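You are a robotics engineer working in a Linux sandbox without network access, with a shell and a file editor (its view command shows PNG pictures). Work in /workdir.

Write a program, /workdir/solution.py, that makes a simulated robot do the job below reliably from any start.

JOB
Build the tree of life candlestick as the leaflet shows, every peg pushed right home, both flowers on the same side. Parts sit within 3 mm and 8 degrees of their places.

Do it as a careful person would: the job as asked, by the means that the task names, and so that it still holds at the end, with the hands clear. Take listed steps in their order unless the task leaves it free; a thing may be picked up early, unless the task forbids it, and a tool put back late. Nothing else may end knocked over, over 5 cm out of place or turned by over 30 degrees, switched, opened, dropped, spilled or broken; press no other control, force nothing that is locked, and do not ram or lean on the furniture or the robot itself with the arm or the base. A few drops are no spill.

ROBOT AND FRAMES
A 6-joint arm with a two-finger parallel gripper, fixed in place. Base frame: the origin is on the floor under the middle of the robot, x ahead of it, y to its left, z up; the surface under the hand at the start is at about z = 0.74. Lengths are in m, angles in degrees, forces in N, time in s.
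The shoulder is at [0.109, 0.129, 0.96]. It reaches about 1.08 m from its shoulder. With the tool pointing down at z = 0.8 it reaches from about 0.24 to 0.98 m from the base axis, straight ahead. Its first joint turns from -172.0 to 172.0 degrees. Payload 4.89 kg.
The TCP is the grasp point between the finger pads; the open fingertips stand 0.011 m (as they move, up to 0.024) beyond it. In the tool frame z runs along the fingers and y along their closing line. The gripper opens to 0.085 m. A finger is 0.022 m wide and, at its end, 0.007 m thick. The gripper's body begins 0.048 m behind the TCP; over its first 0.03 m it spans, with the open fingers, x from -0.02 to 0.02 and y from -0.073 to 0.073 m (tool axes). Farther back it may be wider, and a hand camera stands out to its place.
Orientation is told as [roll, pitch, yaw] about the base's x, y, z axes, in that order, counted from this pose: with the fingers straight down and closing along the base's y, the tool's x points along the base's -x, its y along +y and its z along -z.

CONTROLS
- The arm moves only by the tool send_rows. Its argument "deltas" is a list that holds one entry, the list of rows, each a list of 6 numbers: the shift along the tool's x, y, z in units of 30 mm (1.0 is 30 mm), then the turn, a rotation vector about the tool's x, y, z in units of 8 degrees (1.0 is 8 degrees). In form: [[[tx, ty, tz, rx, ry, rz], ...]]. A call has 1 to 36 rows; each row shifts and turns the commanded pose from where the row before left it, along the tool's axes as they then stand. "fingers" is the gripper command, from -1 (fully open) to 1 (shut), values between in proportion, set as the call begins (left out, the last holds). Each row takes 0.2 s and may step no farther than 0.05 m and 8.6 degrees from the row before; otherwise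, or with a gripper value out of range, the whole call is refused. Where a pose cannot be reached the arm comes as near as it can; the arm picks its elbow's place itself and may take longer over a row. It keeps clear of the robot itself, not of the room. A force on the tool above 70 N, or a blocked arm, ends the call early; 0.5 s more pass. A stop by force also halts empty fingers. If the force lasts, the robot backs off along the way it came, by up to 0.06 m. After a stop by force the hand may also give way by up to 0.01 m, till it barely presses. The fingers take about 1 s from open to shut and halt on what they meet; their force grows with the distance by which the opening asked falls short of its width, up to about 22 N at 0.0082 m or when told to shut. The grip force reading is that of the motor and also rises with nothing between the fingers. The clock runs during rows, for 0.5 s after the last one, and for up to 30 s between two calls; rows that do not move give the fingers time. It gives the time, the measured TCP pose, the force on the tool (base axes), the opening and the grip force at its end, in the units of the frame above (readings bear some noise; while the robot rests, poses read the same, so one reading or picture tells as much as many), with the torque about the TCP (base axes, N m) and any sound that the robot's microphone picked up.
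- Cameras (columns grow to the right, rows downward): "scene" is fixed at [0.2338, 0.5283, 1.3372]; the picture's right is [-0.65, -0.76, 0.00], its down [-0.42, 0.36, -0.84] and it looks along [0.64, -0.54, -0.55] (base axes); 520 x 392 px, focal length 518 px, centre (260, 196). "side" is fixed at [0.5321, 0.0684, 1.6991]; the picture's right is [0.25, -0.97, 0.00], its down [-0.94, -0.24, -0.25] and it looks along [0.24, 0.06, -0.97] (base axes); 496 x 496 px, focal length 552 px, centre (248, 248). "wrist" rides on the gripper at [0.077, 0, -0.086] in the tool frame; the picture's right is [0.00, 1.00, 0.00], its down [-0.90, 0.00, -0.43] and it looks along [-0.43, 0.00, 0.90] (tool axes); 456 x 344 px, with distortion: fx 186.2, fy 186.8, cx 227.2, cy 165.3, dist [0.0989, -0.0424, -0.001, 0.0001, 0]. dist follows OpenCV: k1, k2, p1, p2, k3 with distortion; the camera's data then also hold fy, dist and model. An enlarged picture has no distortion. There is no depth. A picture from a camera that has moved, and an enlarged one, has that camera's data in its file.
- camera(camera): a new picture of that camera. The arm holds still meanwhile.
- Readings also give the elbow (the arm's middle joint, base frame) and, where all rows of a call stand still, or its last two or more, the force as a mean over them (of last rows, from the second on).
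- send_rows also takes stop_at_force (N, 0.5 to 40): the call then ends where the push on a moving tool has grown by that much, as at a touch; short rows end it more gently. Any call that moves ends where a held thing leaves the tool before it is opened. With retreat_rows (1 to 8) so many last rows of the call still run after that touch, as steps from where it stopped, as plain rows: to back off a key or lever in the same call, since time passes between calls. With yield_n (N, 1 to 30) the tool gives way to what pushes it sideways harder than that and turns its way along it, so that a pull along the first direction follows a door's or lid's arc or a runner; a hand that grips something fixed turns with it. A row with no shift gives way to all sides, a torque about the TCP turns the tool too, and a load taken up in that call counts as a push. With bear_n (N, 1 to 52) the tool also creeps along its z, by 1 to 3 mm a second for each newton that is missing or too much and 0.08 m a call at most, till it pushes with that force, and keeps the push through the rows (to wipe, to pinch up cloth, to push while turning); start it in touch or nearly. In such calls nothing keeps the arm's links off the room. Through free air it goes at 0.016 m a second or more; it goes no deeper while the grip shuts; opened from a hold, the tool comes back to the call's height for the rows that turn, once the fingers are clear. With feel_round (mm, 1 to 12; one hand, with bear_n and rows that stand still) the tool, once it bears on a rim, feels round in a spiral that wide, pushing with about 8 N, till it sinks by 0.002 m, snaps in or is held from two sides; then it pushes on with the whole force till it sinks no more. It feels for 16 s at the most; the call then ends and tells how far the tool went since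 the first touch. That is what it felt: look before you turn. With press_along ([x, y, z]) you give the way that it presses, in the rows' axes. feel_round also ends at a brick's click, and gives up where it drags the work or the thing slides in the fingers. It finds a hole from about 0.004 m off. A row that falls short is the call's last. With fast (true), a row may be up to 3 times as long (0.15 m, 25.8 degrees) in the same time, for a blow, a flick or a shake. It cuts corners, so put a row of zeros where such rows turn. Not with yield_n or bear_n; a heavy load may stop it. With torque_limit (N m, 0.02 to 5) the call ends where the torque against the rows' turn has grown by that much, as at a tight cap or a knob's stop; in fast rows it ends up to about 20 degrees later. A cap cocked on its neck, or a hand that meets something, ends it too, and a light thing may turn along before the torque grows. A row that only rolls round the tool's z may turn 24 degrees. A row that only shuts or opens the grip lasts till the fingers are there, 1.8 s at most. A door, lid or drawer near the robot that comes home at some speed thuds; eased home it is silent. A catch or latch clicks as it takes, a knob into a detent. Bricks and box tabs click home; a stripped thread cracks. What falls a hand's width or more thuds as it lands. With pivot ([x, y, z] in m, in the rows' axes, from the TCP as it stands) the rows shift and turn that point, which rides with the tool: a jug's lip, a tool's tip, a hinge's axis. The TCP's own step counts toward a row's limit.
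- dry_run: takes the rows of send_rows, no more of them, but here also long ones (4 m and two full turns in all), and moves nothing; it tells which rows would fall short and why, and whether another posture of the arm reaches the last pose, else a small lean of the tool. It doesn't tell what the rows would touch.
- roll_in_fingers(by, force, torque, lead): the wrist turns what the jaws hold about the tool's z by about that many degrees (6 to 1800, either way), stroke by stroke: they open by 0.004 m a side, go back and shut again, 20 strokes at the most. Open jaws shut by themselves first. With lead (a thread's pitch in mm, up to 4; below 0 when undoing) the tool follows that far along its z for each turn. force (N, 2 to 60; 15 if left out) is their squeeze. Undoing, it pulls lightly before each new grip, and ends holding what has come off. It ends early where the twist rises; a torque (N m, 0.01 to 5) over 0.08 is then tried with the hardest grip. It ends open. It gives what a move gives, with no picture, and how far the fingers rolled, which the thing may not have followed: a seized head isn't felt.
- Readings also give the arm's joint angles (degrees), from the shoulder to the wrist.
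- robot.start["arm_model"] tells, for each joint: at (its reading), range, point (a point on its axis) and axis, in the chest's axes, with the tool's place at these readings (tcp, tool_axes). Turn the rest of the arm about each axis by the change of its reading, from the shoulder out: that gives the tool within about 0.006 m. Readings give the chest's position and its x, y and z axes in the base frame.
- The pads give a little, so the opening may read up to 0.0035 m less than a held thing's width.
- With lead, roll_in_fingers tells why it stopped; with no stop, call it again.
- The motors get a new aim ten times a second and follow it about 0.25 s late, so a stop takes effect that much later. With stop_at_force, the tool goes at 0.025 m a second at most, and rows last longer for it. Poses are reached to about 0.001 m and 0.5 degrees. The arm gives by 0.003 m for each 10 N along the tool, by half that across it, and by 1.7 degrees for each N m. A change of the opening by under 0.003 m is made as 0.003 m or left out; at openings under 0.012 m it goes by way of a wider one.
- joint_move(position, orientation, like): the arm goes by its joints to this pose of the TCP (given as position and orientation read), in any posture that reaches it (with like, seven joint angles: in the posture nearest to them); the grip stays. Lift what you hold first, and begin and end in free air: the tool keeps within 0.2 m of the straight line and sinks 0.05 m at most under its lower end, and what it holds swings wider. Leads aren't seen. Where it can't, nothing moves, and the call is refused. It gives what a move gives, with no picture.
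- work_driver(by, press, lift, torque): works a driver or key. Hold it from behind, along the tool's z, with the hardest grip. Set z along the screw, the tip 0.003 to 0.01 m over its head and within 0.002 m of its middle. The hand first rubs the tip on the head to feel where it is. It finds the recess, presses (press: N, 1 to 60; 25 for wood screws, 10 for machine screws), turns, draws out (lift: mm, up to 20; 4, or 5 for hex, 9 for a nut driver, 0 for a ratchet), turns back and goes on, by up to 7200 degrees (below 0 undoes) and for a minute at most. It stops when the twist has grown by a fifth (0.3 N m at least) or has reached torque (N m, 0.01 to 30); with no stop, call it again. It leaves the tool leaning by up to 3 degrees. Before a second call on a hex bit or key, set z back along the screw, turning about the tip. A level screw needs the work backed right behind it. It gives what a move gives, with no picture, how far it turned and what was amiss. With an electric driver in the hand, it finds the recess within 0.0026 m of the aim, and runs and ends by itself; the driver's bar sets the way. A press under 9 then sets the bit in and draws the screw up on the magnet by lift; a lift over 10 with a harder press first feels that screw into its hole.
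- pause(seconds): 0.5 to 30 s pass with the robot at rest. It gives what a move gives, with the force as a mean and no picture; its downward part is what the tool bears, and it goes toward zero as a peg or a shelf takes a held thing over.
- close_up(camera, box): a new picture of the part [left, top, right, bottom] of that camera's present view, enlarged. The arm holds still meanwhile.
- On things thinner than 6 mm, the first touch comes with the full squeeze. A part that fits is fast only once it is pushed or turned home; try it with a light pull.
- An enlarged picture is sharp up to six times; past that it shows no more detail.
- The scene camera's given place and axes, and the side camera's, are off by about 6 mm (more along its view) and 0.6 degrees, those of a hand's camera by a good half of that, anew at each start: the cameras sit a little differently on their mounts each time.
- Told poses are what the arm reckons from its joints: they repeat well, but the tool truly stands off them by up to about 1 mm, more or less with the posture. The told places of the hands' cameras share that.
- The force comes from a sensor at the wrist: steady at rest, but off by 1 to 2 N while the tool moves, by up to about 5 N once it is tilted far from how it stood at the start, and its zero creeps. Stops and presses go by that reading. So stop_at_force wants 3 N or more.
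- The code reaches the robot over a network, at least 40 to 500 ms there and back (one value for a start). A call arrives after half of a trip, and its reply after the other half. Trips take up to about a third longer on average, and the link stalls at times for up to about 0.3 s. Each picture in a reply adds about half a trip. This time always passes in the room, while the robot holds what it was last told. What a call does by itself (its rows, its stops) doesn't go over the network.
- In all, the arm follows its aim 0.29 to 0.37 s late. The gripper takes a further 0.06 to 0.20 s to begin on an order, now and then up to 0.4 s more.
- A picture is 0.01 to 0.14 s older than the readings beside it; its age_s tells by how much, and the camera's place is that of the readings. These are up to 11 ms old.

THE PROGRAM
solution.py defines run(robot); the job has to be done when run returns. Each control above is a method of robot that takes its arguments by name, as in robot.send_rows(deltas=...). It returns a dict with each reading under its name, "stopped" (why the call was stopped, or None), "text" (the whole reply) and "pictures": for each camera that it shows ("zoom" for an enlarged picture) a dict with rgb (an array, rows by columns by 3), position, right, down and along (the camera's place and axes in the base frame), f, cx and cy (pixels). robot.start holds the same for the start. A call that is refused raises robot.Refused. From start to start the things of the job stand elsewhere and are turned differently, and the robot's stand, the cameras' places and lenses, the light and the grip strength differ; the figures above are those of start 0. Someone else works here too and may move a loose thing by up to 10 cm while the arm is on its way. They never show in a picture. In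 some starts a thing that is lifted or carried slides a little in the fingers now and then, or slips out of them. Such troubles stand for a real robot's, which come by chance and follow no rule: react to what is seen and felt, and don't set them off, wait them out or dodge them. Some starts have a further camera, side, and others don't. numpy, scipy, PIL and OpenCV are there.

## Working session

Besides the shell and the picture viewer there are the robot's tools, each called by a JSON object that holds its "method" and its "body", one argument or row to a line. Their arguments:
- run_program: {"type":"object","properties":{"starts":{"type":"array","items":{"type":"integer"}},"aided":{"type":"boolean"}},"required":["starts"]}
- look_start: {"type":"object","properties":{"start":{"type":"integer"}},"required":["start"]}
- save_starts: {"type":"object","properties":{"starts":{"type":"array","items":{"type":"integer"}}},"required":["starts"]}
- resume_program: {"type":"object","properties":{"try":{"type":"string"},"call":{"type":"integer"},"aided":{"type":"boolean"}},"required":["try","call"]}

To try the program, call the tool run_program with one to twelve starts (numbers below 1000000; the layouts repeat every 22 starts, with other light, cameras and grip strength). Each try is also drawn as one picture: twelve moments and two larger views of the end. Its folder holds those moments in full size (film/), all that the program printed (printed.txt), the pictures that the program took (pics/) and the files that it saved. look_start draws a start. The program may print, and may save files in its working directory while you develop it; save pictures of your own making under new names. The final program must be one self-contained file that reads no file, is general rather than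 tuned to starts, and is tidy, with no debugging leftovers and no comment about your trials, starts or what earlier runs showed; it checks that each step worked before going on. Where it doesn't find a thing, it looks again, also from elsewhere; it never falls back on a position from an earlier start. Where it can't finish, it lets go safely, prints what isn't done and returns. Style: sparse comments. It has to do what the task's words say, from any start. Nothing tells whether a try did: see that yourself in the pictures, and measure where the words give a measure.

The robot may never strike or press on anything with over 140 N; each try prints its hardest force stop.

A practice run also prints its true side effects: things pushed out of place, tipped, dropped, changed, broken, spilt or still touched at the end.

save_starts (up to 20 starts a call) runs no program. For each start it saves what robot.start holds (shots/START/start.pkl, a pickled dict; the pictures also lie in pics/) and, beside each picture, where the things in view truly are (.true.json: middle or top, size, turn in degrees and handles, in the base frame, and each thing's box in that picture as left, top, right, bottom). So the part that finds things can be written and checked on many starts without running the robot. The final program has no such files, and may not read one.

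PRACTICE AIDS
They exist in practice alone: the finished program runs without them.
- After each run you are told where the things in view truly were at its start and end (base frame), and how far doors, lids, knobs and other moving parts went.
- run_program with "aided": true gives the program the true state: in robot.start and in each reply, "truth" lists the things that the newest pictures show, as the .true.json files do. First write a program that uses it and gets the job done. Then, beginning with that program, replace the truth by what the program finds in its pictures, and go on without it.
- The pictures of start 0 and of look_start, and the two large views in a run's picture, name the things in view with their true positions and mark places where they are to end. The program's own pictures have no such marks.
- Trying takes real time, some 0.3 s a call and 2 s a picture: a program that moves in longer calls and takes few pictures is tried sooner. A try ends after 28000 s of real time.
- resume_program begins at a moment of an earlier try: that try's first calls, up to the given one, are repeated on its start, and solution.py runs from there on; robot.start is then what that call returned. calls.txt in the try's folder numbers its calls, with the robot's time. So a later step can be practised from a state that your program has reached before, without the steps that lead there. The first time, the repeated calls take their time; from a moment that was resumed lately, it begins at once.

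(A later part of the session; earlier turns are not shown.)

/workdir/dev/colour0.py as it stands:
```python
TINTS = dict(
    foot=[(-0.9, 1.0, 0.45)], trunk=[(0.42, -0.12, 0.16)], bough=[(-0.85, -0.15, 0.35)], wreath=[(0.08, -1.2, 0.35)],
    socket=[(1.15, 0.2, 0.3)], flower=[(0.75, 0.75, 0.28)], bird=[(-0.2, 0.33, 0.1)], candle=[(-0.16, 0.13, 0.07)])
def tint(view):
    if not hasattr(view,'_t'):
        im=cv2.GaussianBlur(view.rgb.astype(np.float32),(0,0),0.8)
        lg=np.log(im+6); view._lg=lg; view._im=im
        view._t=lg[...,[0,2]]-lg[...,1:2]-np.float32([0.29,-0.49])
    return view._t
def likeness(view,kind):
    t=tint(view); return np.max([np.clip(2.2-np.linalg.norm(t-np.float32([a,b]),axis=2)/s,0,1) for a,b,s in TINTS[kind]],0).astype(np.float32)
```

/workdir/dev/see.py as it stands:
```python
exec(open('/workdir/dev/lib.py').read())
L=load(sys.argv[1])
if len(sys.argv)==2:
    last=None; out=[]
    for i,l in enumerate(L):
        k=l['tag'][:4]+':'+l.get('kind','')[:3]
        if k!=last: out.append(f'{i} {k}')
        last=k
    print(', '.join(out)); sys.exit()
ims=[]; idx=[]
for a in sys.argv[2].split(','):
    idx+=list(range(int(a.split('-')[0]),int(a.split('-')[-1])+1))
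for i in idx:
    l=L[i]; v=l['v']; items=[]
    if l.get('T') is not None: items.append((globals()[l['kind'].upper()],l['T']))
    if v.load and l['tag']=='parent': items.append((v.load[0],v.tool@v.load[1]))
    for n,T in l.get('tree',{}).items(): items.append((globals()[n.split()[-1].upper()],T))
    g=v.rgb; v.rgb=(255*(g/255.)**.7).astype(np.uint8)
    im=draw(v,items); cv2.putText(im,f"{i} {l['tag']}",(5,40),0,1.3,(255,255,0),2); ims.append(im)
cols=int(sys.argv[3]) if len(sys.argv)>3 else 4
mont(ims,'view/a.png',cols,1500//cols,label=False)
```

```bash
cd /workdir && grep -n "" runs/022_start3/out.txt | sed -n '/== left flower/,/does not come/p' | grep -v "survey" | cut -c1-150 | head -230
```

```text
75:== left flower 229.9
76:  locate [ 812.  -163.1  739.6] z[ 0.  -0.1] yaw 12.3 met 0.97 moved [ 0.214   0.6421 -0.3651]
77:  grasp [-7.8  0.  38. ] z[36.8  0. ] yaw 180.0 lean 40 open 44 tool [ 806.8 -157.4  777.6] z[ 24.7 -27.2] yaw 132.2
78:   near met 0.60 0.60 [-0.1008 -0.0766  0.1532] tool off [  0.879    0.8962 -69.9096]
79:   near met 0.62 0.64 [-0.004  -0.0744  0.1044] tool off [  0.4904  -0.1036 -29.67  ]
80:   near met 0.57 0.50 [ 0.4189 -0.5658 -0.26  ] tool off [ 0.4279 -0.2416 -0.5932]
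81:   grip t=255.4 [ 807.9 -158.4  777.5] aim-at [-0.8 -0.9  1.1] F [ 0.8 -0.8  1.4] M [0.19, 0.19, -0.01] w 0.0258 43.7  
82:   held [0.  0.4 0.1] z[-0.  -0.1] yaw -0.1  loose [-2.2  0.4  0.7] z[ 1.5 -0.4] yaw 1.0
83:   track met 0.93 across -0.20 along -1.80 [0.3 1.5 0.2] tip [18.87  0.35 33.9 ]
84:   parent met 0.91 [-0.   0.2 -0.1] z[ 0.6 -0. ] yaw 0.0
85:   track met 0.94 across -0.22 along -2.20 [0.2 1.8 0.4] tip [18.88  0.42 33.91]
86:   track met 0.94 across -0.21 along -1.57 [0.2 1.1 0.4] tip [18.89  0.42 33.91]
87:   track met 0.93 across -0.16 along -1.08 [0.2 0.9 0.5] tip [18.87  0.41 33.9 ]
88:   miss [ 0.  -0.4 -0.2] z[-0.1  0.1] yaw -0.0
89:   track met 0.95 across -0.17 along -1.01 [0.2 0.9 0.4] tip [18.88  0.41 33.9 ]
90:   miss [-0.   0.2 -0.2] z[ 0.1 -0.6] yaw -0.0
91:   inside 1.4 met 0.88 [0.7641 0.0245] [707.6  99.5 829.4] z[-0.7 -0.8] yaw -74.1 [ 0.84 -1.03  3.31]
92:   inside 3.6 met 0.90 [-0.2935  0.07  ] [707.7  99.4 829.4] z[-0.4 -0.9] yaw -75.2 [ 0.73 -1.51  3.38]
93:   inside 6.5 met 0.90 [-0.0297  0.0712] [707.6  99.6 829.4] z[-0.2 -1. ] yaw -75.1 [ 0.54 -1.16  3.3 ]
94:   inside 9.2 met 0.90 [0.0803 0.3347] [707.5  99.4 829.4] z[-0.1 -0.9] yaw -75.4 [ 0.7  -1.06  2.97]
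95:   inside 11.4 met 0.89 [0.2856 0.0807] [707.6  99.6 829.4] z[ 0.  -0.9] yaw -75.8 [ 1.16 -1.33  3.05]
96:   pinch t=304.0 [688.7 132.4 858.1] aim-at [-0.3 -0.9  1.2] F [0.6 0.2 0.3] M [0.0, 0.09, 0.0] w 0.046 0.1  
97:   pinch t=306.3 [689.8 132.3 857.7] aim-at [-0.9 -1.3  1.5] F [0.9 0.6 0.1] M [-0.06, 0.08, -0.01] w 0.0399 0.1  
98:   pinch t=308.6 [688.8 131.3 857.5] aim-at [-0.4 -0.6  2.1] F [0.9 0.5 0.3] M [-0.06, 0.15, -0.02] w 0.0361 0.0  
99:   pinch t=310.7 [690.7 132.7 858.7] aim-at [-0.9 -1.   1.4] F [0.8 0.  0. ] M [0.02, 0.15, -0.01] w 0.0331 0.1  
100:   pinch t=312.8 [691.8 132.7 857.8] aim-at [-1.1 -1.1  1.6] F [0.5 0.3 0.3] M [-0.07, 0.07, 0.0] w 0.03 0.0  
101:   pinch t=319.0 [691.8 132.7 857.8] aim-at [-1.1 -1.1  1.6] F [0.4 0.4 0.3] M [-0.03, 0.03, -0.01] w 0.0289 43.7  
102:  check [705.7  97.8 739.9] z[-0.  0.] yaw -74.4 
103:     trunk 0.94 [-0.1596  0.8254 -0.5784] 0.3
104:     bough 0.92 [0.5514 0.985  0.1242] 0.7
105:     left flower 0.98 [ 0.4887 -0.2161  0.2431] 2.3
106:== right flower 333.9
107:  locate [822.2  56.9 739.9] z[-0.1  0. ] yaw 38.9 met 0.99 moved [ 0.5637  0.3405 -0.1536]
108:  grasp [-7.5  0.  40.8] z[36.8  0. ] yaw 180.0 lean 40 open 44 tool [821.   64.4 780.7] z[  5.7 -36.4] yaw 98.8
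109:   near met 0.75 0.73 [-0.1369  0.1566 -0.0379] tool off [  1.9034   0.7888 -69.7093]
110:   near met 0.73 0.70 [-0.0845  0.0338 -0.1781] tool off [  0.6358   0.1573 -30.1862]
111:   near met 0.72 0.70 [-0.1252  0.1221 -0.143 ] tool off [-0.1919  0.0621 -0.2096]
112:   grip t=369.9 [821.2  64.4 781.1] aim-at [-1.2 -2.1  1.1] F [ 0.8 -0.4  0.1] M [0.1, 0.12, -0.09] w 0.0258 44.0  
113:   held [-0.1  0.2 -0.1] z[-0.1 -0.1] yaw 0.2  loose [-3.4  0.2  0.8] z[2.6 0.1] yaw -0.1
114:   track met 0.92 across -0.22 along -0.10 [ 0.   0.2 -0.2] tip [20.88  0.13 36.45]
115:   parent met 0.93 [-0.4 -0.3  0.6] z[ 0.8 -0.2] yaw 1.1
116:   track met 0.94 across -0.20 along -0.01 [-0.  -0.1 -0.1] tip [20.88  0.18 36.45]
117:   track met 0.94 across -0.18 along 0.00 [-0.  -0.3 -0.1] tip [20.88  0.17 36.45]
118:   track met 0.93 across -0.19 along -0.28 [-0.1 -0.1 -0.1] tip [20.88  0.18 36.45]
119:   miss [0.1 0.1 0.5] z[-0. -0.] yaw 0.1
120:   inside 2.1 met 0.95 [ 0.2231 -0.3375] [707.5  98.2 830.2] z[-0.7 -0.6] yaw -73.6 [ 0.72 -1.    3.21]
121:   inside 5.0 met 0.95 [-0.1842 -0.7131] [707.5  98.3 830.2] z[-0.7 -0.4] yaw -73.7 [ 0.7  -0.97  3.27]
122:   inside 6.8 met 0.93 [ 0.3273 -0.4294] [707.2  98.3 830.2] z[-0.6 -0.5] yaw -71.8 [ 0.16 -1.05  3.5 ]
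123:   inside 10.3 met 0.90 [ 0.5916 -0.1155] [707.2  98.2 830.2] z[-0.4 -0.4] yaw -71.5 [ 0.27 -0.39  3.29]
124:   pinch t=422.5 [708.   60.9 859. ] aim-at [-1.6 -0.3  1.1] F [0.5 0.5 0.1] M [-0.05, 0.07, -0.01] w 0.0464 0.0  
125:   pinch t=424.8 [707.9  60.9 858.5] aim-at [-1.2 -0.1  1.4] F [0.6 0.  0.1] M [-0.01, 0.08, -0.01] w 0.0403 0.0  
126:   pinch t=427.1 [709.1  61.1 858.5] aim-at [-2.  -0.1  1.7] F [0.5 0.5 0.2] M [-0.08, 0.06, -0.01] w 0.0365 0.2  
127:   pinch t=429.2 [709.1  60.8 859.7] aim-at [-1.9  0.5  0.8] F [ 0.1  0.6 -0.6] M [-0.07, 0.01, -0.02] w 0.0334 0.1  
128:   pinch t=431.5 [710.1  62.1 858.4] aim-at [-1.3  0.1  1.2] F [0.4 0.4 0.1] M [-0.05, 0.03, -0.01] w 0.0304 0.1  
129:   pinch t=437.7 [710.1  62.1 858.5] aim-at [-1.3  0.1  1.1] F [0.8 0.6 0.4] M [-0.08, 0.0, -0.03] w 0.0289 44.2  
130:  check [705.9  97.9 739.4] z[-0.  0.] yaw -74.4 
131:     trunk 0.91 [-0.3431  0.1513 -0.0547] 0.8
132:     bough 0.94 [ 0.0992 -0.2101  0.0802] 1.0
133:     left flower 0.94 [ 0.3779 -0.6074  0.0932] 4.1
134:     right flower 0.98 [-0.0309 -0.6581 -0.222 ] 2.5
135:== wreath 453.6
136:  locate [652.8 213.2 762.1] z[0.1 0.1] yaw 42.3 met 0.98 moved [-0.0526 -0.0085  0.4594]
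137:  grasp [ 0.   0.8 55.9] z[ 0.  -9.9] yaw 90.0 lean 10 open 85 tool [652.3 213.9 818. ] z[ 6.6 -7.4] yaw 132.3
138:   near met 0.93 0.93 [ 0.4282  0.3302 -0.0504] tool off [  0.0784   0.2906 -68.6653]
139:   near met 0.91 0.90 [ 0.4121  0.2916 -0.2944] tool off [  0.4015   0.29   -30.1494]
140:   near met 0.92 0.91 [ 0.4079  0.366  -0.2853] tool off [-0.5593  0.2425  0.0735]
141:   grip t=479.9 [653.1 214.3 818.1] aim-at [-1.6 -0.7  1.1] F [0.3 0.4 0.4] M [-0.07, 0.03, -0.02] w 0.0756 42.6  
142:   held [ 0.5 -0.1  0.1] z[-0.  0.] yaw 0.0  loose [ 0.4 -0.1  0.1] z[0.  0.1] yaw 0.0
143:   track met 0.91 across -0.28 along 0.41 [ 0.  -3.1  0.1] tip [ 8.93  0.17 55.52]
144:   parent met 1.00 [0.2 0.2 0.2] z[-0.1 -0.3] yaw 1.3
145:   track met 0.92 across -0.29 along 0.15 [-0.  -3.1 -0.1] tip [ 8.96  0.32 55.59]
146:   track met 0.92 across -0.28 along 0.17 [-0.  -3.2 -0. ] tip [ 8.94  0.34 55.57]
147:   track met 0.92 across -0.30 along 0.20 [-0.  -3.1 -0.1] tip [ 8.93  0.25 55.57]
148:   miss [-0.2 -0.1 -0.1] z[0.3 0. ] yaw -0.4
149:     23.4 [0. 0. 0.] [ 0.1 -0.2]
150:     22.1 [ 0.1 -0.  -0.2] [-0.1 -0.1]
151:     21.2 [-0.2  0.2  0.4] [-0.3 -0.2]
152:     20.2 [0.  0.1 0.2] [-0.2 -0.2]
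153:     18.6 [ 0.1 -0.1  0.3] [-0.2 -0.2]
154:     18.6 [ 0.2 -0.1  0.3] [-0.2 -0.2]
155:     16.8 [-0.1  0.   0.1] [-0.3 -0.1]
156:     13.1 [-0.1 -0.2 -0. ] [-0.4 -0.3]
157:     9.1 [-0.4 -0.1 -0.2] [-0.3 -0.4]
158:     5.0 [-0.3 -0.2  0. ] [-0.1 -0.2]
159:     2.6 [-1.   0.   2.9] [-0.7 -0.1]
160:     2.5 [-1.4  0.   4.8] [-0.9 -0.2]
161:   JAM 0.0 0.0
162:   parent met 1.00 [-0.1  0.   0. ] z[ 0.1 -0. ] yaw -0.4
163:   track met 0.92 across -0.27 along 0.22 [-0.  -2.9 -0.1] tip [ 8.89  0.24 55.59]
164:   miss [-0.  -0.5  0.4] z[-0.1  0.1] yaw 0.1
165:   track met 0.92 across -0.29 along 0.18 [-0.1 -3.  -0.1] tip [ 8.9   0.33 55.6 ]
166:   miss [ 0.1 -0.   0.2] z[-0.1 -0.4] yaw -0.0
167:     23.7 [0. 0. 0.] [-0.   0.1]
168:     22.5 [0.2 0.1 0.3] [-0. -0.]
169:     22.6 [0.2 0.2 0.4] [-0. -0.]
170:     22.3 [0.2 0.4 2.8] [-0.1 -0. ]
171:     22.3 [0.1 0.5 5.6] [-0.  -0.1]
172:   JAM 0.0012 0.0
173:   parent met 0.97 [-0.2 -0.  -0.1] z[0.1 0. ] yaw -0.6
174:   track met 0.92 across -0.28 along 0.23 [-0.1 -2.9 -0.1] tip [ 8.89  0.33 55.58]
175:   miss [-0.7 -0.2 -0. ] z[-0.1  0.1] yaw 0.1
176:   track met 0.92 across -0.27 along 0.17 [-0.  -3.  -0.1] tip [ 8.89  0.21 55.58]
177:   miss [-0.3 -0.2 -0.2] z[-0.5  0.2] yaw 0.1
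178:   track met 0.92 across -0.27 along 0.32 [-0.1 -2.9 -0. ] tip [ 8.88  0.22 55.59]
179:   miss [-0.3 -0.1  0.6] z[-0.5 -0.3] yaw 0.1
180:     24.1 [0. 0. 0.] [ 0.1 -0.2]
181:     22.7 [ 0.2 -0.   0.2] [-0.1 -0. ]
182:     21.7 [-0.  -0.1  0.2] [-0.1  0.1]
183:     20.6 [0.3 0.2 0.1] [0.1 0.1]
184:     19.4 [0.1 0.2 0.4] [0.2 0.2]
185:     18.1 [0.2 0.4 0.4] [-0.2  0.1]
186:     14.5 [0.2 0.3 0.3] [-0.2  0.3]
187:     10.3 [0.1 0.3 0.6] [-0.2  0.2]
188:     6.4 [0.1 0.4 0.3] [-0.8  0.2]
189:     2.9 [0.  0.  0.4] [-0.7  0.2]
190:     2.8 [-0.  -0.   2.7] [-0.7  0.1]
191:     2.8 [-0.1  0.   5.1] [-0.6  0.1]
192:   JAM -0.0012 0.0
193:   parent met 1.00 [0.1 0.1 0. ] z[-0.1 -0. ] yaw -0.3
194:   track met 0.92 across -0.27 along 0.23 [-0.  -3.  -0.1] tip [ 8.88  0.25 55.58]
195:   miss [ 0.3  0.3 -0. ] z[-0.   0.1] yaw 0.1
196:   track met 0.92 across -0.28 along 0.25 [-0.1 -2.9 -0.1] tip [ 8.9   0.29 55.58]
197:   miss [-0.   0.5 -0.7] z[0.4 0. ] yaw 0.1
198:   track met 0.91 across -0.27 along 0.21 [-0.  -2.9 -0. ] tip [ 8.89  0.35 55.59]
199:   miss [-0.1 -0.3  0.3] z[0.4 0.5] yaw 0.1
200:     23.8 [0. 0. 0.] [0.3 0.1]
201:     22.4 [-0.   0.3 -0.2] [ 0.3 -0. ]
202:     21.4 [-0.1  0.1  0.2] [0.3 0.2]
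203:     20.3 [-0.   0.2  0.5] [0.3 0.1]
204:     19.3 [-0.  -0.   0.5] [ 0.2 -0.1]
205:     18.3 [0.1 0.2 0.4] [ 0.2 -0.1]
206:     17.4 [-0.   0.3  0.3] [-0.  -0.2]
207:     13.2 [0.  0.1 0.4] [0.3 0.1]
208:     9.0 [0.1 0.5 0.5] [ 0.1 -0.2]
209:     5.6 [0.2 0.3 0.8] [-0.  -0.2]
210:     2.8 [-0.7  0.1  3.6] [-0.3 -0.6]
211:     2.8 [-0.5  0.2  5.4] [-0.2 -0.4]
212:   JAM 0.0 0.0011
213:   parent met 1.00 [ 0.1 -0.   0.1] z[-0.1 -0. ] yaw 0.8
214:   track met 0.92 across -0.26 along 0.18 [-0.  -2.8 -0.1] tip [ 8.86  0.15 55.63]
215:   miss [ 0.3 -0.9  0.3] z[-0.   0.1] yaw 0.0
216:   track met 0.93 across -0.28 along 0.32 [-0.1 -2.7 -0.1] tip [ 8.9   0.19 55.63]
217:   miss [-0.5  0.2  0.1] z[ 0.4 -1. ] yaw 0.2
218:   track met 0.92 across -0.29 along 0.28 [-0.1 -2.8 -0. ] tip [ 8.91  0.34 55.61]
219:   miss [0.2 0.2 0.1] z[-0.3 -1. ] yaw 0.1
220:     23.6 [0. 0. 0.] [-0.2  0.1]
221:     22.6 [0.  0.1 0.4] [-0.1  0.1]
222:     21.3 [-0.2  0.1  0.4] [ 0.1 -0. ]
223:     21.4 [-0.2  0.1  0.3] [ 0.1 -0. ]
224:     19.4 [-0.4  0.   0.8] [0.  0.1]
225:     18.7 [-0.2 -0.3  0.3] [-0.8  0.3]
226:     17.6 [ 0.  -0.2  0.4] [-0.7  0.3]
227:     16.2 [0.1 0.1 0.4] [-0.8  0.2]
228:     12.1 [ 0.3 -0.3  0.6] [-0.9  0.3]
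229:     8.4 [-0.  -0.1  0.5] [-0.8  0.3]
230:     4.3 [-0.  -0.2  0.8] [-0.8  0.5]
231:     2.4 [0.  0.3 3.4] [-0.5  0.5]
232:     2.4 [-0.1  0.3  5.8] [-0.5  0.5]
233:  check [705.6  97.9 740.1] z[-0.  0.] yaw -74.4 
234:     trunk 0.94 [-0.243   0.6165  0.5771] 2.3
235:     bough 0.86 [ 0.069  -0.5819 -1.0117] 2.2
236:     left flower 0.99 [ 0.871  -0.3181  0.2506] 4.2
237:     right flower 0.95 [ 0.1191 -0.525  -0.2863] 4.1
238:     wreath 0.91 [ 0.5059 -0.1266  0.9227] 1.2
239:== left socket 617.9
240:  locate [602.1 -51.6 739.9] z[-0. -0.] yaw 6.9 met 1.01 moved [0.2546 0.3652 0.0605]
241:  grasp [-6.2  0.  35.9] z[19.6  0. ] yaw 180.0 lean 20 open 44 tool [604.5 -45.9 775.8] z[ -7.7 -18. ] yaw 66.9
242:   near met 0.98 0.97 [0.1931 0.0399 0.0225] tool off [  1.0618   0.7254 -68.6037]
243:   near met 0.93 0.91 [0.2508 0.1134 0.1422] tool off [  0.5493  -0.0326 -29.7639]
244:   near met 0.92 0.83 [ 0.1812 -0.1502 -0.1117] tool off [-0.3579  0.2078 -0.2258]
245:   grip t=645.3 [604.8 -45.3 775.1] aim-at [-1.5 -0.9  2.6] F [ 0.5  0.2 -0.8] M [-0.04, 0.12, -0.05] w 0.0255 44.0  
246:   held [-0.2 -0.2 -0.3] z[-0.1  0.1] yaw 0.3  loose [-2.6 -0.2  1. ] z[ 0.2 -0.1] yaw 0.2
247:   track met 0.98 across 0.66 along -0.96 [ 0.3 -1.4 -0. ] SLID tip [ 6.3   0.17 34.52]
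248:   parent met 0.95 [-0.4  1.  -0.3] z[ 0.7 -0.6] yaw -0.1
249:   track met 0.98 across -0.03 along -0.30 [ 0.1 -0.1 -0. ] tip [ 6.33  0.18 34.53]
250:   track met 0.99 across -0.10 along -0.67 [-0.   0.4  0.1] tip [ 6.27  0.19 34.51]
251:   track met 0.99 across -0.12 along -0.82 [0.2 0.4 0. ] tip [ 6.28  0.16 34.52]
252:   miss [-0.6 -0.1  0. ] z[-0.3 -0. ] yaw -0.4
253:   track met 0.99 across -0.09 along -0.82 [ 0.3  0.3 -0.1] tip [ 6.27  0.16 34.51]
254:   miss [ 0.5 -0.9  0.1] z[-1.1 -0.2] yaw -0.4
255:   track met 0.98 across -0.11 along -0.80 [ 0.2  0.4 -0. ] tip [ 6.28  0.14 34.51]
256:   miss [0.2 0.7 0.1] z[-0.4 -0.2] yaw 0.1
257:     10.9 [0. 0. 0.] [ 0.2 -0.1]
258:     10.1 [ 0.  -0.1  0. ] [ 0.2 -0.1]
259:     10.1 [-0.2 -0.3  0.2] [ 0.2 -0.1]
260:     9.0 [-0.  -0.2  0.4] [ 0.2 -0. ]
261:     8.0 [ 0.  -0.3  0.7] [ 0.2 -0.2]
262:     7.0 [-0.1 -0.4  0.6] [ 0.1 -0.2]
263:     5.9 [-0.1 -0.4  0.4] [ 0.2 -0.2]
264:     4.9 [-0.1 -0.2  0.2] [ 0.2 -0.1]
265:     1.8 [ 0.3 -0.1  0.2] [ 0.1 -0.3]
266:     0.7 [ 0.3 -0.4  0.4] [ 0.1 -0. ]
267:     -0.3 [-0.1 -0.4  0.4] [ 0.2 -0.2]
268:     -1.3 [-0.1 -0.3  0.5] [ 0.1 -0.2]
269:     -2.4 [-0.1 -0.2  0.5] [ 0.4 -0.1]
270:     -2.4 [-0.1 -0.3  0.4] [ 0.4 -0.1]
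271:     -3.3 [-0.2  0.7  2.1] [0.2 0.1]
272:  check [705.9  97.9 739.8] z[-0.  0.] yaw -74.4 
273:     trunk 0.93 [-0.1147  0.7912  0.1945] 0.9
274:     bough 0.88 [ 0.2877 -0.1626 -0.3881] 2.0
275:     left flower 0.96 [ 0.7235 -0.7996  0.0918] 4.3
276:     right flower 0.95 [ 0.3323 -0.8171 -0.5194] 4.1
277:     wreath 0.90 [0.5232 1.1308 1.5396] 0.5
278:     left socket 0.98 [ 0.164  -0.4707 -2.1815] 0.6
279:== right socket 706.6
280:  locate [749.9 207.1 739.3] z[0.  0.1] yaw 6.1 met 1.06 moved [ 0.2854  0.2667 -0.1635]
281:  grasp [-6.2  0.  35.9] z[19.6  0. ] yaw 180.0 lean 20 open 44 tool [754.7 203.2 775.2] z[-15.3  12.2] yaw -38.9
282:   near met 1.00 1.00 [-0.0024 -0.0696  0.1475] tool off [  1.3859  -0.6818 -68.8487]
283:   near met 0.50 0.00 [-0.0013 -0.071   0.1495] tool off [ -0.5814   0.1953 -29.6957]
284:Looking again: the socket has moved.
286:  check [705.8  97.8 739.9] z[-0.  0.] yaw -74.3 
287:     trunk 0.63 [-0.3697 -0.1758  0.6876] 15.0
288:  check [705.9  97.8 739.9] z[-0.  0.] yaw -74.3 
289:     trunk 0.89 [-0.4504  0.4049  0.354 ] 1.9
290:     bough 0.86 [ 0.6364 -0.0636 -0.5858] 2.7
291:     left flower 0.98 [ 0.507  -0.9401  0.1815] 3.6
292:     right flower 0.95 [ 0.2653 -0.7018  0.0194] 2.8
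293:     wreath 0.95 [0.6597 0.6385 1.3213] 1.5
294:     left socket 1.00 [ 0.1054 -0.0021 -2.2904] 1.4
295:== right socket 793.6
296:  locate [794.1 214.8 764.9] z[ 0. -0.] yaw 1.2 met 0.92 moved [ 0.2133  0.4878 -0.1604]
297:  grasp [ 3.4  0.  -1.9] z[9.9 0. ] yaw 0.0 lean 170 open 44 tool [790.8 215.6 766.8] z[-9.6  2.4] yaw 166.2
298:   near met 0.99 0.98 [-0.2043  0.1487 -0.2097] tool off [ -0.6824   0.3153 -67.0099]
299:   near met 0.94 0.89 [-0.2359  0.0312  0.1456] tool off [ -0.4747   0.3615 -30.4948]
300:   near met 0.91 0.79 [-0.1631  0.0765 -0.0408] tool off [ 0.7352 -0.1332  0.4056]
301:   grip t=830.1 [790.9 215.9 766.7] aim-at [-0.1 -0.9  3. ] F [ 0.3  0.7 -0.3] M [-0.12, 0.02, 0.01] w 0.0255 43.9  
302:   held [-0.2  0.4 -0. ] z[ 0.4 -0.2] yaw 0.4  loose [-1.5  0.5  2. ] z[ 0.9 -0.5] yaw 0.2
303:   track met 0.97 across -0.03 along 0.50 [-0.2  0.1  0. ] tip [-3.81  0.2   1.28]
304:   miss [0.3 0.2 0.5] z[ 0. -0.] yaw 0.2
305:   track met 0.93 across -0.00 along 0.36 [-0.1 -0.   0.1] tip [-3.83  0.2   1.27]
```

```bash
cd /workdir && python3 dev/see.py 022_start1 44-52,56-58 4; cat dev/fitshape.py dev/shapes_param.py
```

```text
exec(open('/workdir/dev/meas.py').read().split("if __name__")[0])
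exec(open('/workdir/src/c_shape.py').read()+open('/workdir/src/d_fit.py').read()+open('/workdir/dev/shapes_param.py').read()+open('/workdir/dev/colour0.py').read())
def edges(view,like,pixels,normals,reach):
    step=max(.7,reach/10); K=int(np.ceil(reach/step))+3
    t=np.arange(-K,K+1)*step
    at=pixels[:,None]+t[None,:,None]*normals[:,None]
    p=sample(like,at); c=sample(view._im,at); lg=np.log(c+6)
    def win(x,a): return (x[:,a:a+2*K-5]+x[:,a+1:a+2*K-4])/2
    pin,pout=win(p,0),win(p,5); d=win(lg,1)-win(lg,4)
    contrast=np.linalg.norm(d-.6*d.mean(2,keepdims=True),axis=2)
    score=pin*(1-pout)+.6*pin*np.tanh(contrast/.25)
    k=np.argmax(score-.2*(t[3:-3]/reach)**2,1); n=np.arange(len(k))
    w=c[n[:,None],k[:,None]+np.arange(7)]
    a,b=w[:,0],w[:,-1]; s=np.clip(np.einsum('nkc,nc->nk',w-b[:,None],a-b)/(((a-b)**2).sum(1)[:,None]+1e-6),0,1)
    return t[k+3]+(s.sum(1)-3.5)*step, score[n,k]
POSE=dict(foot=(.8612,.0348,.74,-4),trunk=(.787,-.132,.74,59),bough=(.614,.088,.762,40),wreath=(.683,.071,.762,40),flower=(.757,-.197,.74,145),socket=(.707,-.224,.74,0),candle=(.983,-.07,.749,0),bird=(.7,-.096,.74,179))
out=[]
for kind in PAR:
    fn=globals()[kind+'_shape']; keys=list(PAR[kind]); x0=np.r_[np.zeros(4),[PAR[kind][k] for k in keys]]; x=x0.copy()
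    V=[l['v'] for l in L if l['tag']==kind]
    if kind=='flower': V+=[L[12]['v'],L[11]['v'],L[9]['v'],L[20]['v']]
    def build(x): return [q*MM for q in fn(dict(zip(keys,x[4:])))], upright(*(np.array(POSE[kind][:3])+x[:3]*MM),POSE[kind][3]+x[3])
    if kind=='flower':
        best=None
        for y in range(0,60,10):
            x[3]=y;S,T=build(x); sc=sum(((likeness(v,kind)-.5)*paint(hulls(S,T,v),v.size)).sum() for v in V)
            if best is None or sc>best[0]: best=(sc,y)
        x[3]=x0[3]=best[1]
    for it,reach in enumerate([3,2,1.5,1,1,.8,.8]):
        S,T=build(x); J=[];r=[];W=[];dr=[]
        for v in V:
            P,N=silhouette(S,T,v); px=v.project(apply(T,P)); mmpx=np.linalg.norm(T[:3,3]-v.eye)/v.f[0]*1e3
            if len(P)==0: continue
            if kind=='candle': ok=P[:,2]>.012;P,N,px=P[ok],N[ok],px[ok]
            o,sc=edges(v,likeness(v,kind),px,N,reach/mmpx); dr.append((v,px,N,o,sc))
            def sd(x):
                S,T=build(x); H=[h.astype(np.float32) for h,_ in hulls(S,T,v)]
                return np.array([[cv2.pointPolygonTest(h,(float(a),float(b)),True) if lo[0]<a<hi[0] and lo[1]<b<hi[1] else -9 for a,b in px] for h in H for lo,hi in [(h.min(0)-5,h.max(0)+5)]]).max(0)
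            s0=sd(x); J.append(np.array([(sd(x+.2*e)-s0)/.2*mmpx for e in np.eye(len(x))]).T); r.append(o*mmpx); W.append((sc>.4)*1.)
        J,r,W=np.vstack(J),np.concatenate(r),np.concatenate(W); W=W/(1+(r/(.3*reach))**2)
        pr=np.r_[.01,.01,30,.01,np.full(len(keys),1.)]
        x+=np.linalg.solve(J.T@(J*W[:,None])+np.diag(pr),J.T@(W*r)-pr*(x-x0))
    print(kind,x[:4].round(2),{k:round(float(q),1) for k,q in zip(keys,x[4:])},'rms',np.sqrt((W*r*r).sum()/W.sum()).round(3),(W>0).mean().round(2))
    for v,px,N,o,sc in dr[:3]:
        lo,hi=px.min(0)-10,px.max(0)+10;c=(lo+hi)/2;z=440/(hi-lo).max()
        A=np.array([[z,0,228-c[0]*z],[0,z,228-c[1]*z]]);im=cv2.warpAffine(v.rgb,A,(456,456),flags=cv2.INTER_CUBIC)
        for q,n,oo,s in zip(px,N,o,sc):
            cv2.circle(im,tuple((A[:,:2]@q+A[:,2]).round().astype(int).tolist()),1,(0,255,255) if s>.4 else (255,0,255),-1)
        out.append(im)
mont(out,'/workdir/view/a.png',6,330,False)
def foot_shape(p): return [lathe([(p['r']-1,0),(p['r'],1),(p['r'],p['h1']),(p['r']-1.5,p['h1']+1.5),(p['r2'],p['h2'])]), lathe([(p['r2'],p['h2']),(p['r3'],30)])]
def trunk_shape(p): return [brick(p['a0'],p['b0'],0,20,1),brick(p['a1'],p['b1'],p['z1'],p['z2'],p['e']),brick(p['a2'],p['a2'],70,p['z3'],1.2)]
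def bough_shape(p):
    out=[brick(p['a'],p['b'],0,p['h'],2.5)]
    for s in (-1,1):
        boss=post(p['rb'],-p['wb'],p['wb'],edge=p['eb'])[:,[0,2,1,3]]+[s*p['xb'],0,p['zb'],0]
        out+=[boss,rod((s*12,0,p['za'],p['ra']),(s*p['xb'],0,p['za'],p['ra'])),rod((s*p['xb'],0,p['za'],p['ra']),(s*p['x2'],0,p['z2'],p['ra'])),rod((s*p['x2'],0,p['z2'],p['ra']),(s*p['xc'],0,p['z3'],p['ra'])),
              lathe([(p['rc']-5,p['zc']-4),(p['rc'],p['zc']),(p['rc'],p['top']-1.5),(p['rc']-1.5,p['top'])],s*p['xc'])]
    return out
def wreath_shape(p):
    a=np.arange(25)*np.pi/12; c=np.c_[p['R']*np.sin(a),0*a,p['zc']+p['R']*np.cos(a),0*a+p['r']]
    return [brick(p['a'],p['b'],0,p['h'],2.5),post(p['rt'],p['z1'],p['top'],edge=1.5)]+[c[i:i+2] for i in range(24)]
def flower_shape(p):
    return [post(p['r'],0,20,edge=.8),egg((0,0,p['zc']),(p['rc'],p['rc'],p['rc']))]+[egg((p['R']*np.cos(a),p['R']*np.sin(a),p['z']),(p['rp'],p['rp'],p['hp'])) for a in np.arange(6)*np.pi/3]
def socket_shape(p): return [post(p['r'],0,12,edge=.8),lathe([(p['r1'],p['z1']),(p['R'],p['z2']),(p['R'],p['top']-1.2),(p['R']-1.2,p['top'])])]
def candle_shape(p): return [lathe([(p['r'],0),(p['r'],p['z1']),(p['r2'],p['z2'])])]
def bird_shape(p): return [post(p['r'],0,10,edge=.8),post(p['rc'],p['z1'],p['z1']+6,edge=1.2),egg((p['xb'],0,p['zb']),(p['a'],p['b'],p['c'])),rod((p['xh'],0,p['zh'],p['rh'])),rod((p['xh']+2,0,p['zb']+2,p['rn']),(p['xh'],0,p['zh']-2,p['rn']-1)),rod((p['x1'],0,p['zt1'],p['r1']),(p['x2'],0,p['zt2'],p['r2']))]
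PAR=dict(
 foot=dict(r=54,h1=7,r2=29,h2=21,r3=21.5),
 trunk=dict(a0=10,b0=7,a1=15,b1=10,z1=16,z2=76,e=3,a2=6,z3=123.5),
 bough=dict(a=16,b=11,h=24,rb=11.5,wb=9,eb=3,xb=37,zb=12,za=12,ra=7,x2=55,z2=15,xc=66,z3=22,rc=11,zc=21,top=44),
 wreath=dict(R=32,zc=51,r=6,a=12,b=11,h=24,rt=8,z1=78,top=95),
 flower=dict(r=3.7,zc=23,rc=4.5,R=8,z=21,rp=5,hp=6.2),
 socket=dict(r=5,r1=7,z1=9,R=13,z2=15,top=27),
 candle=dict(r=6.4,z1=55,r2=1.5,z2=61),
 bird=dict(r=4,rc=7,z1=8,xb=0,zb=19.5,a=14,b=8,c=9,xh=-9.5,zh=30,rh=5.8,rn=5.5,x1=9,zt1=22,r1=4,x2=18.5,zt2=29,r2=2.6))
```

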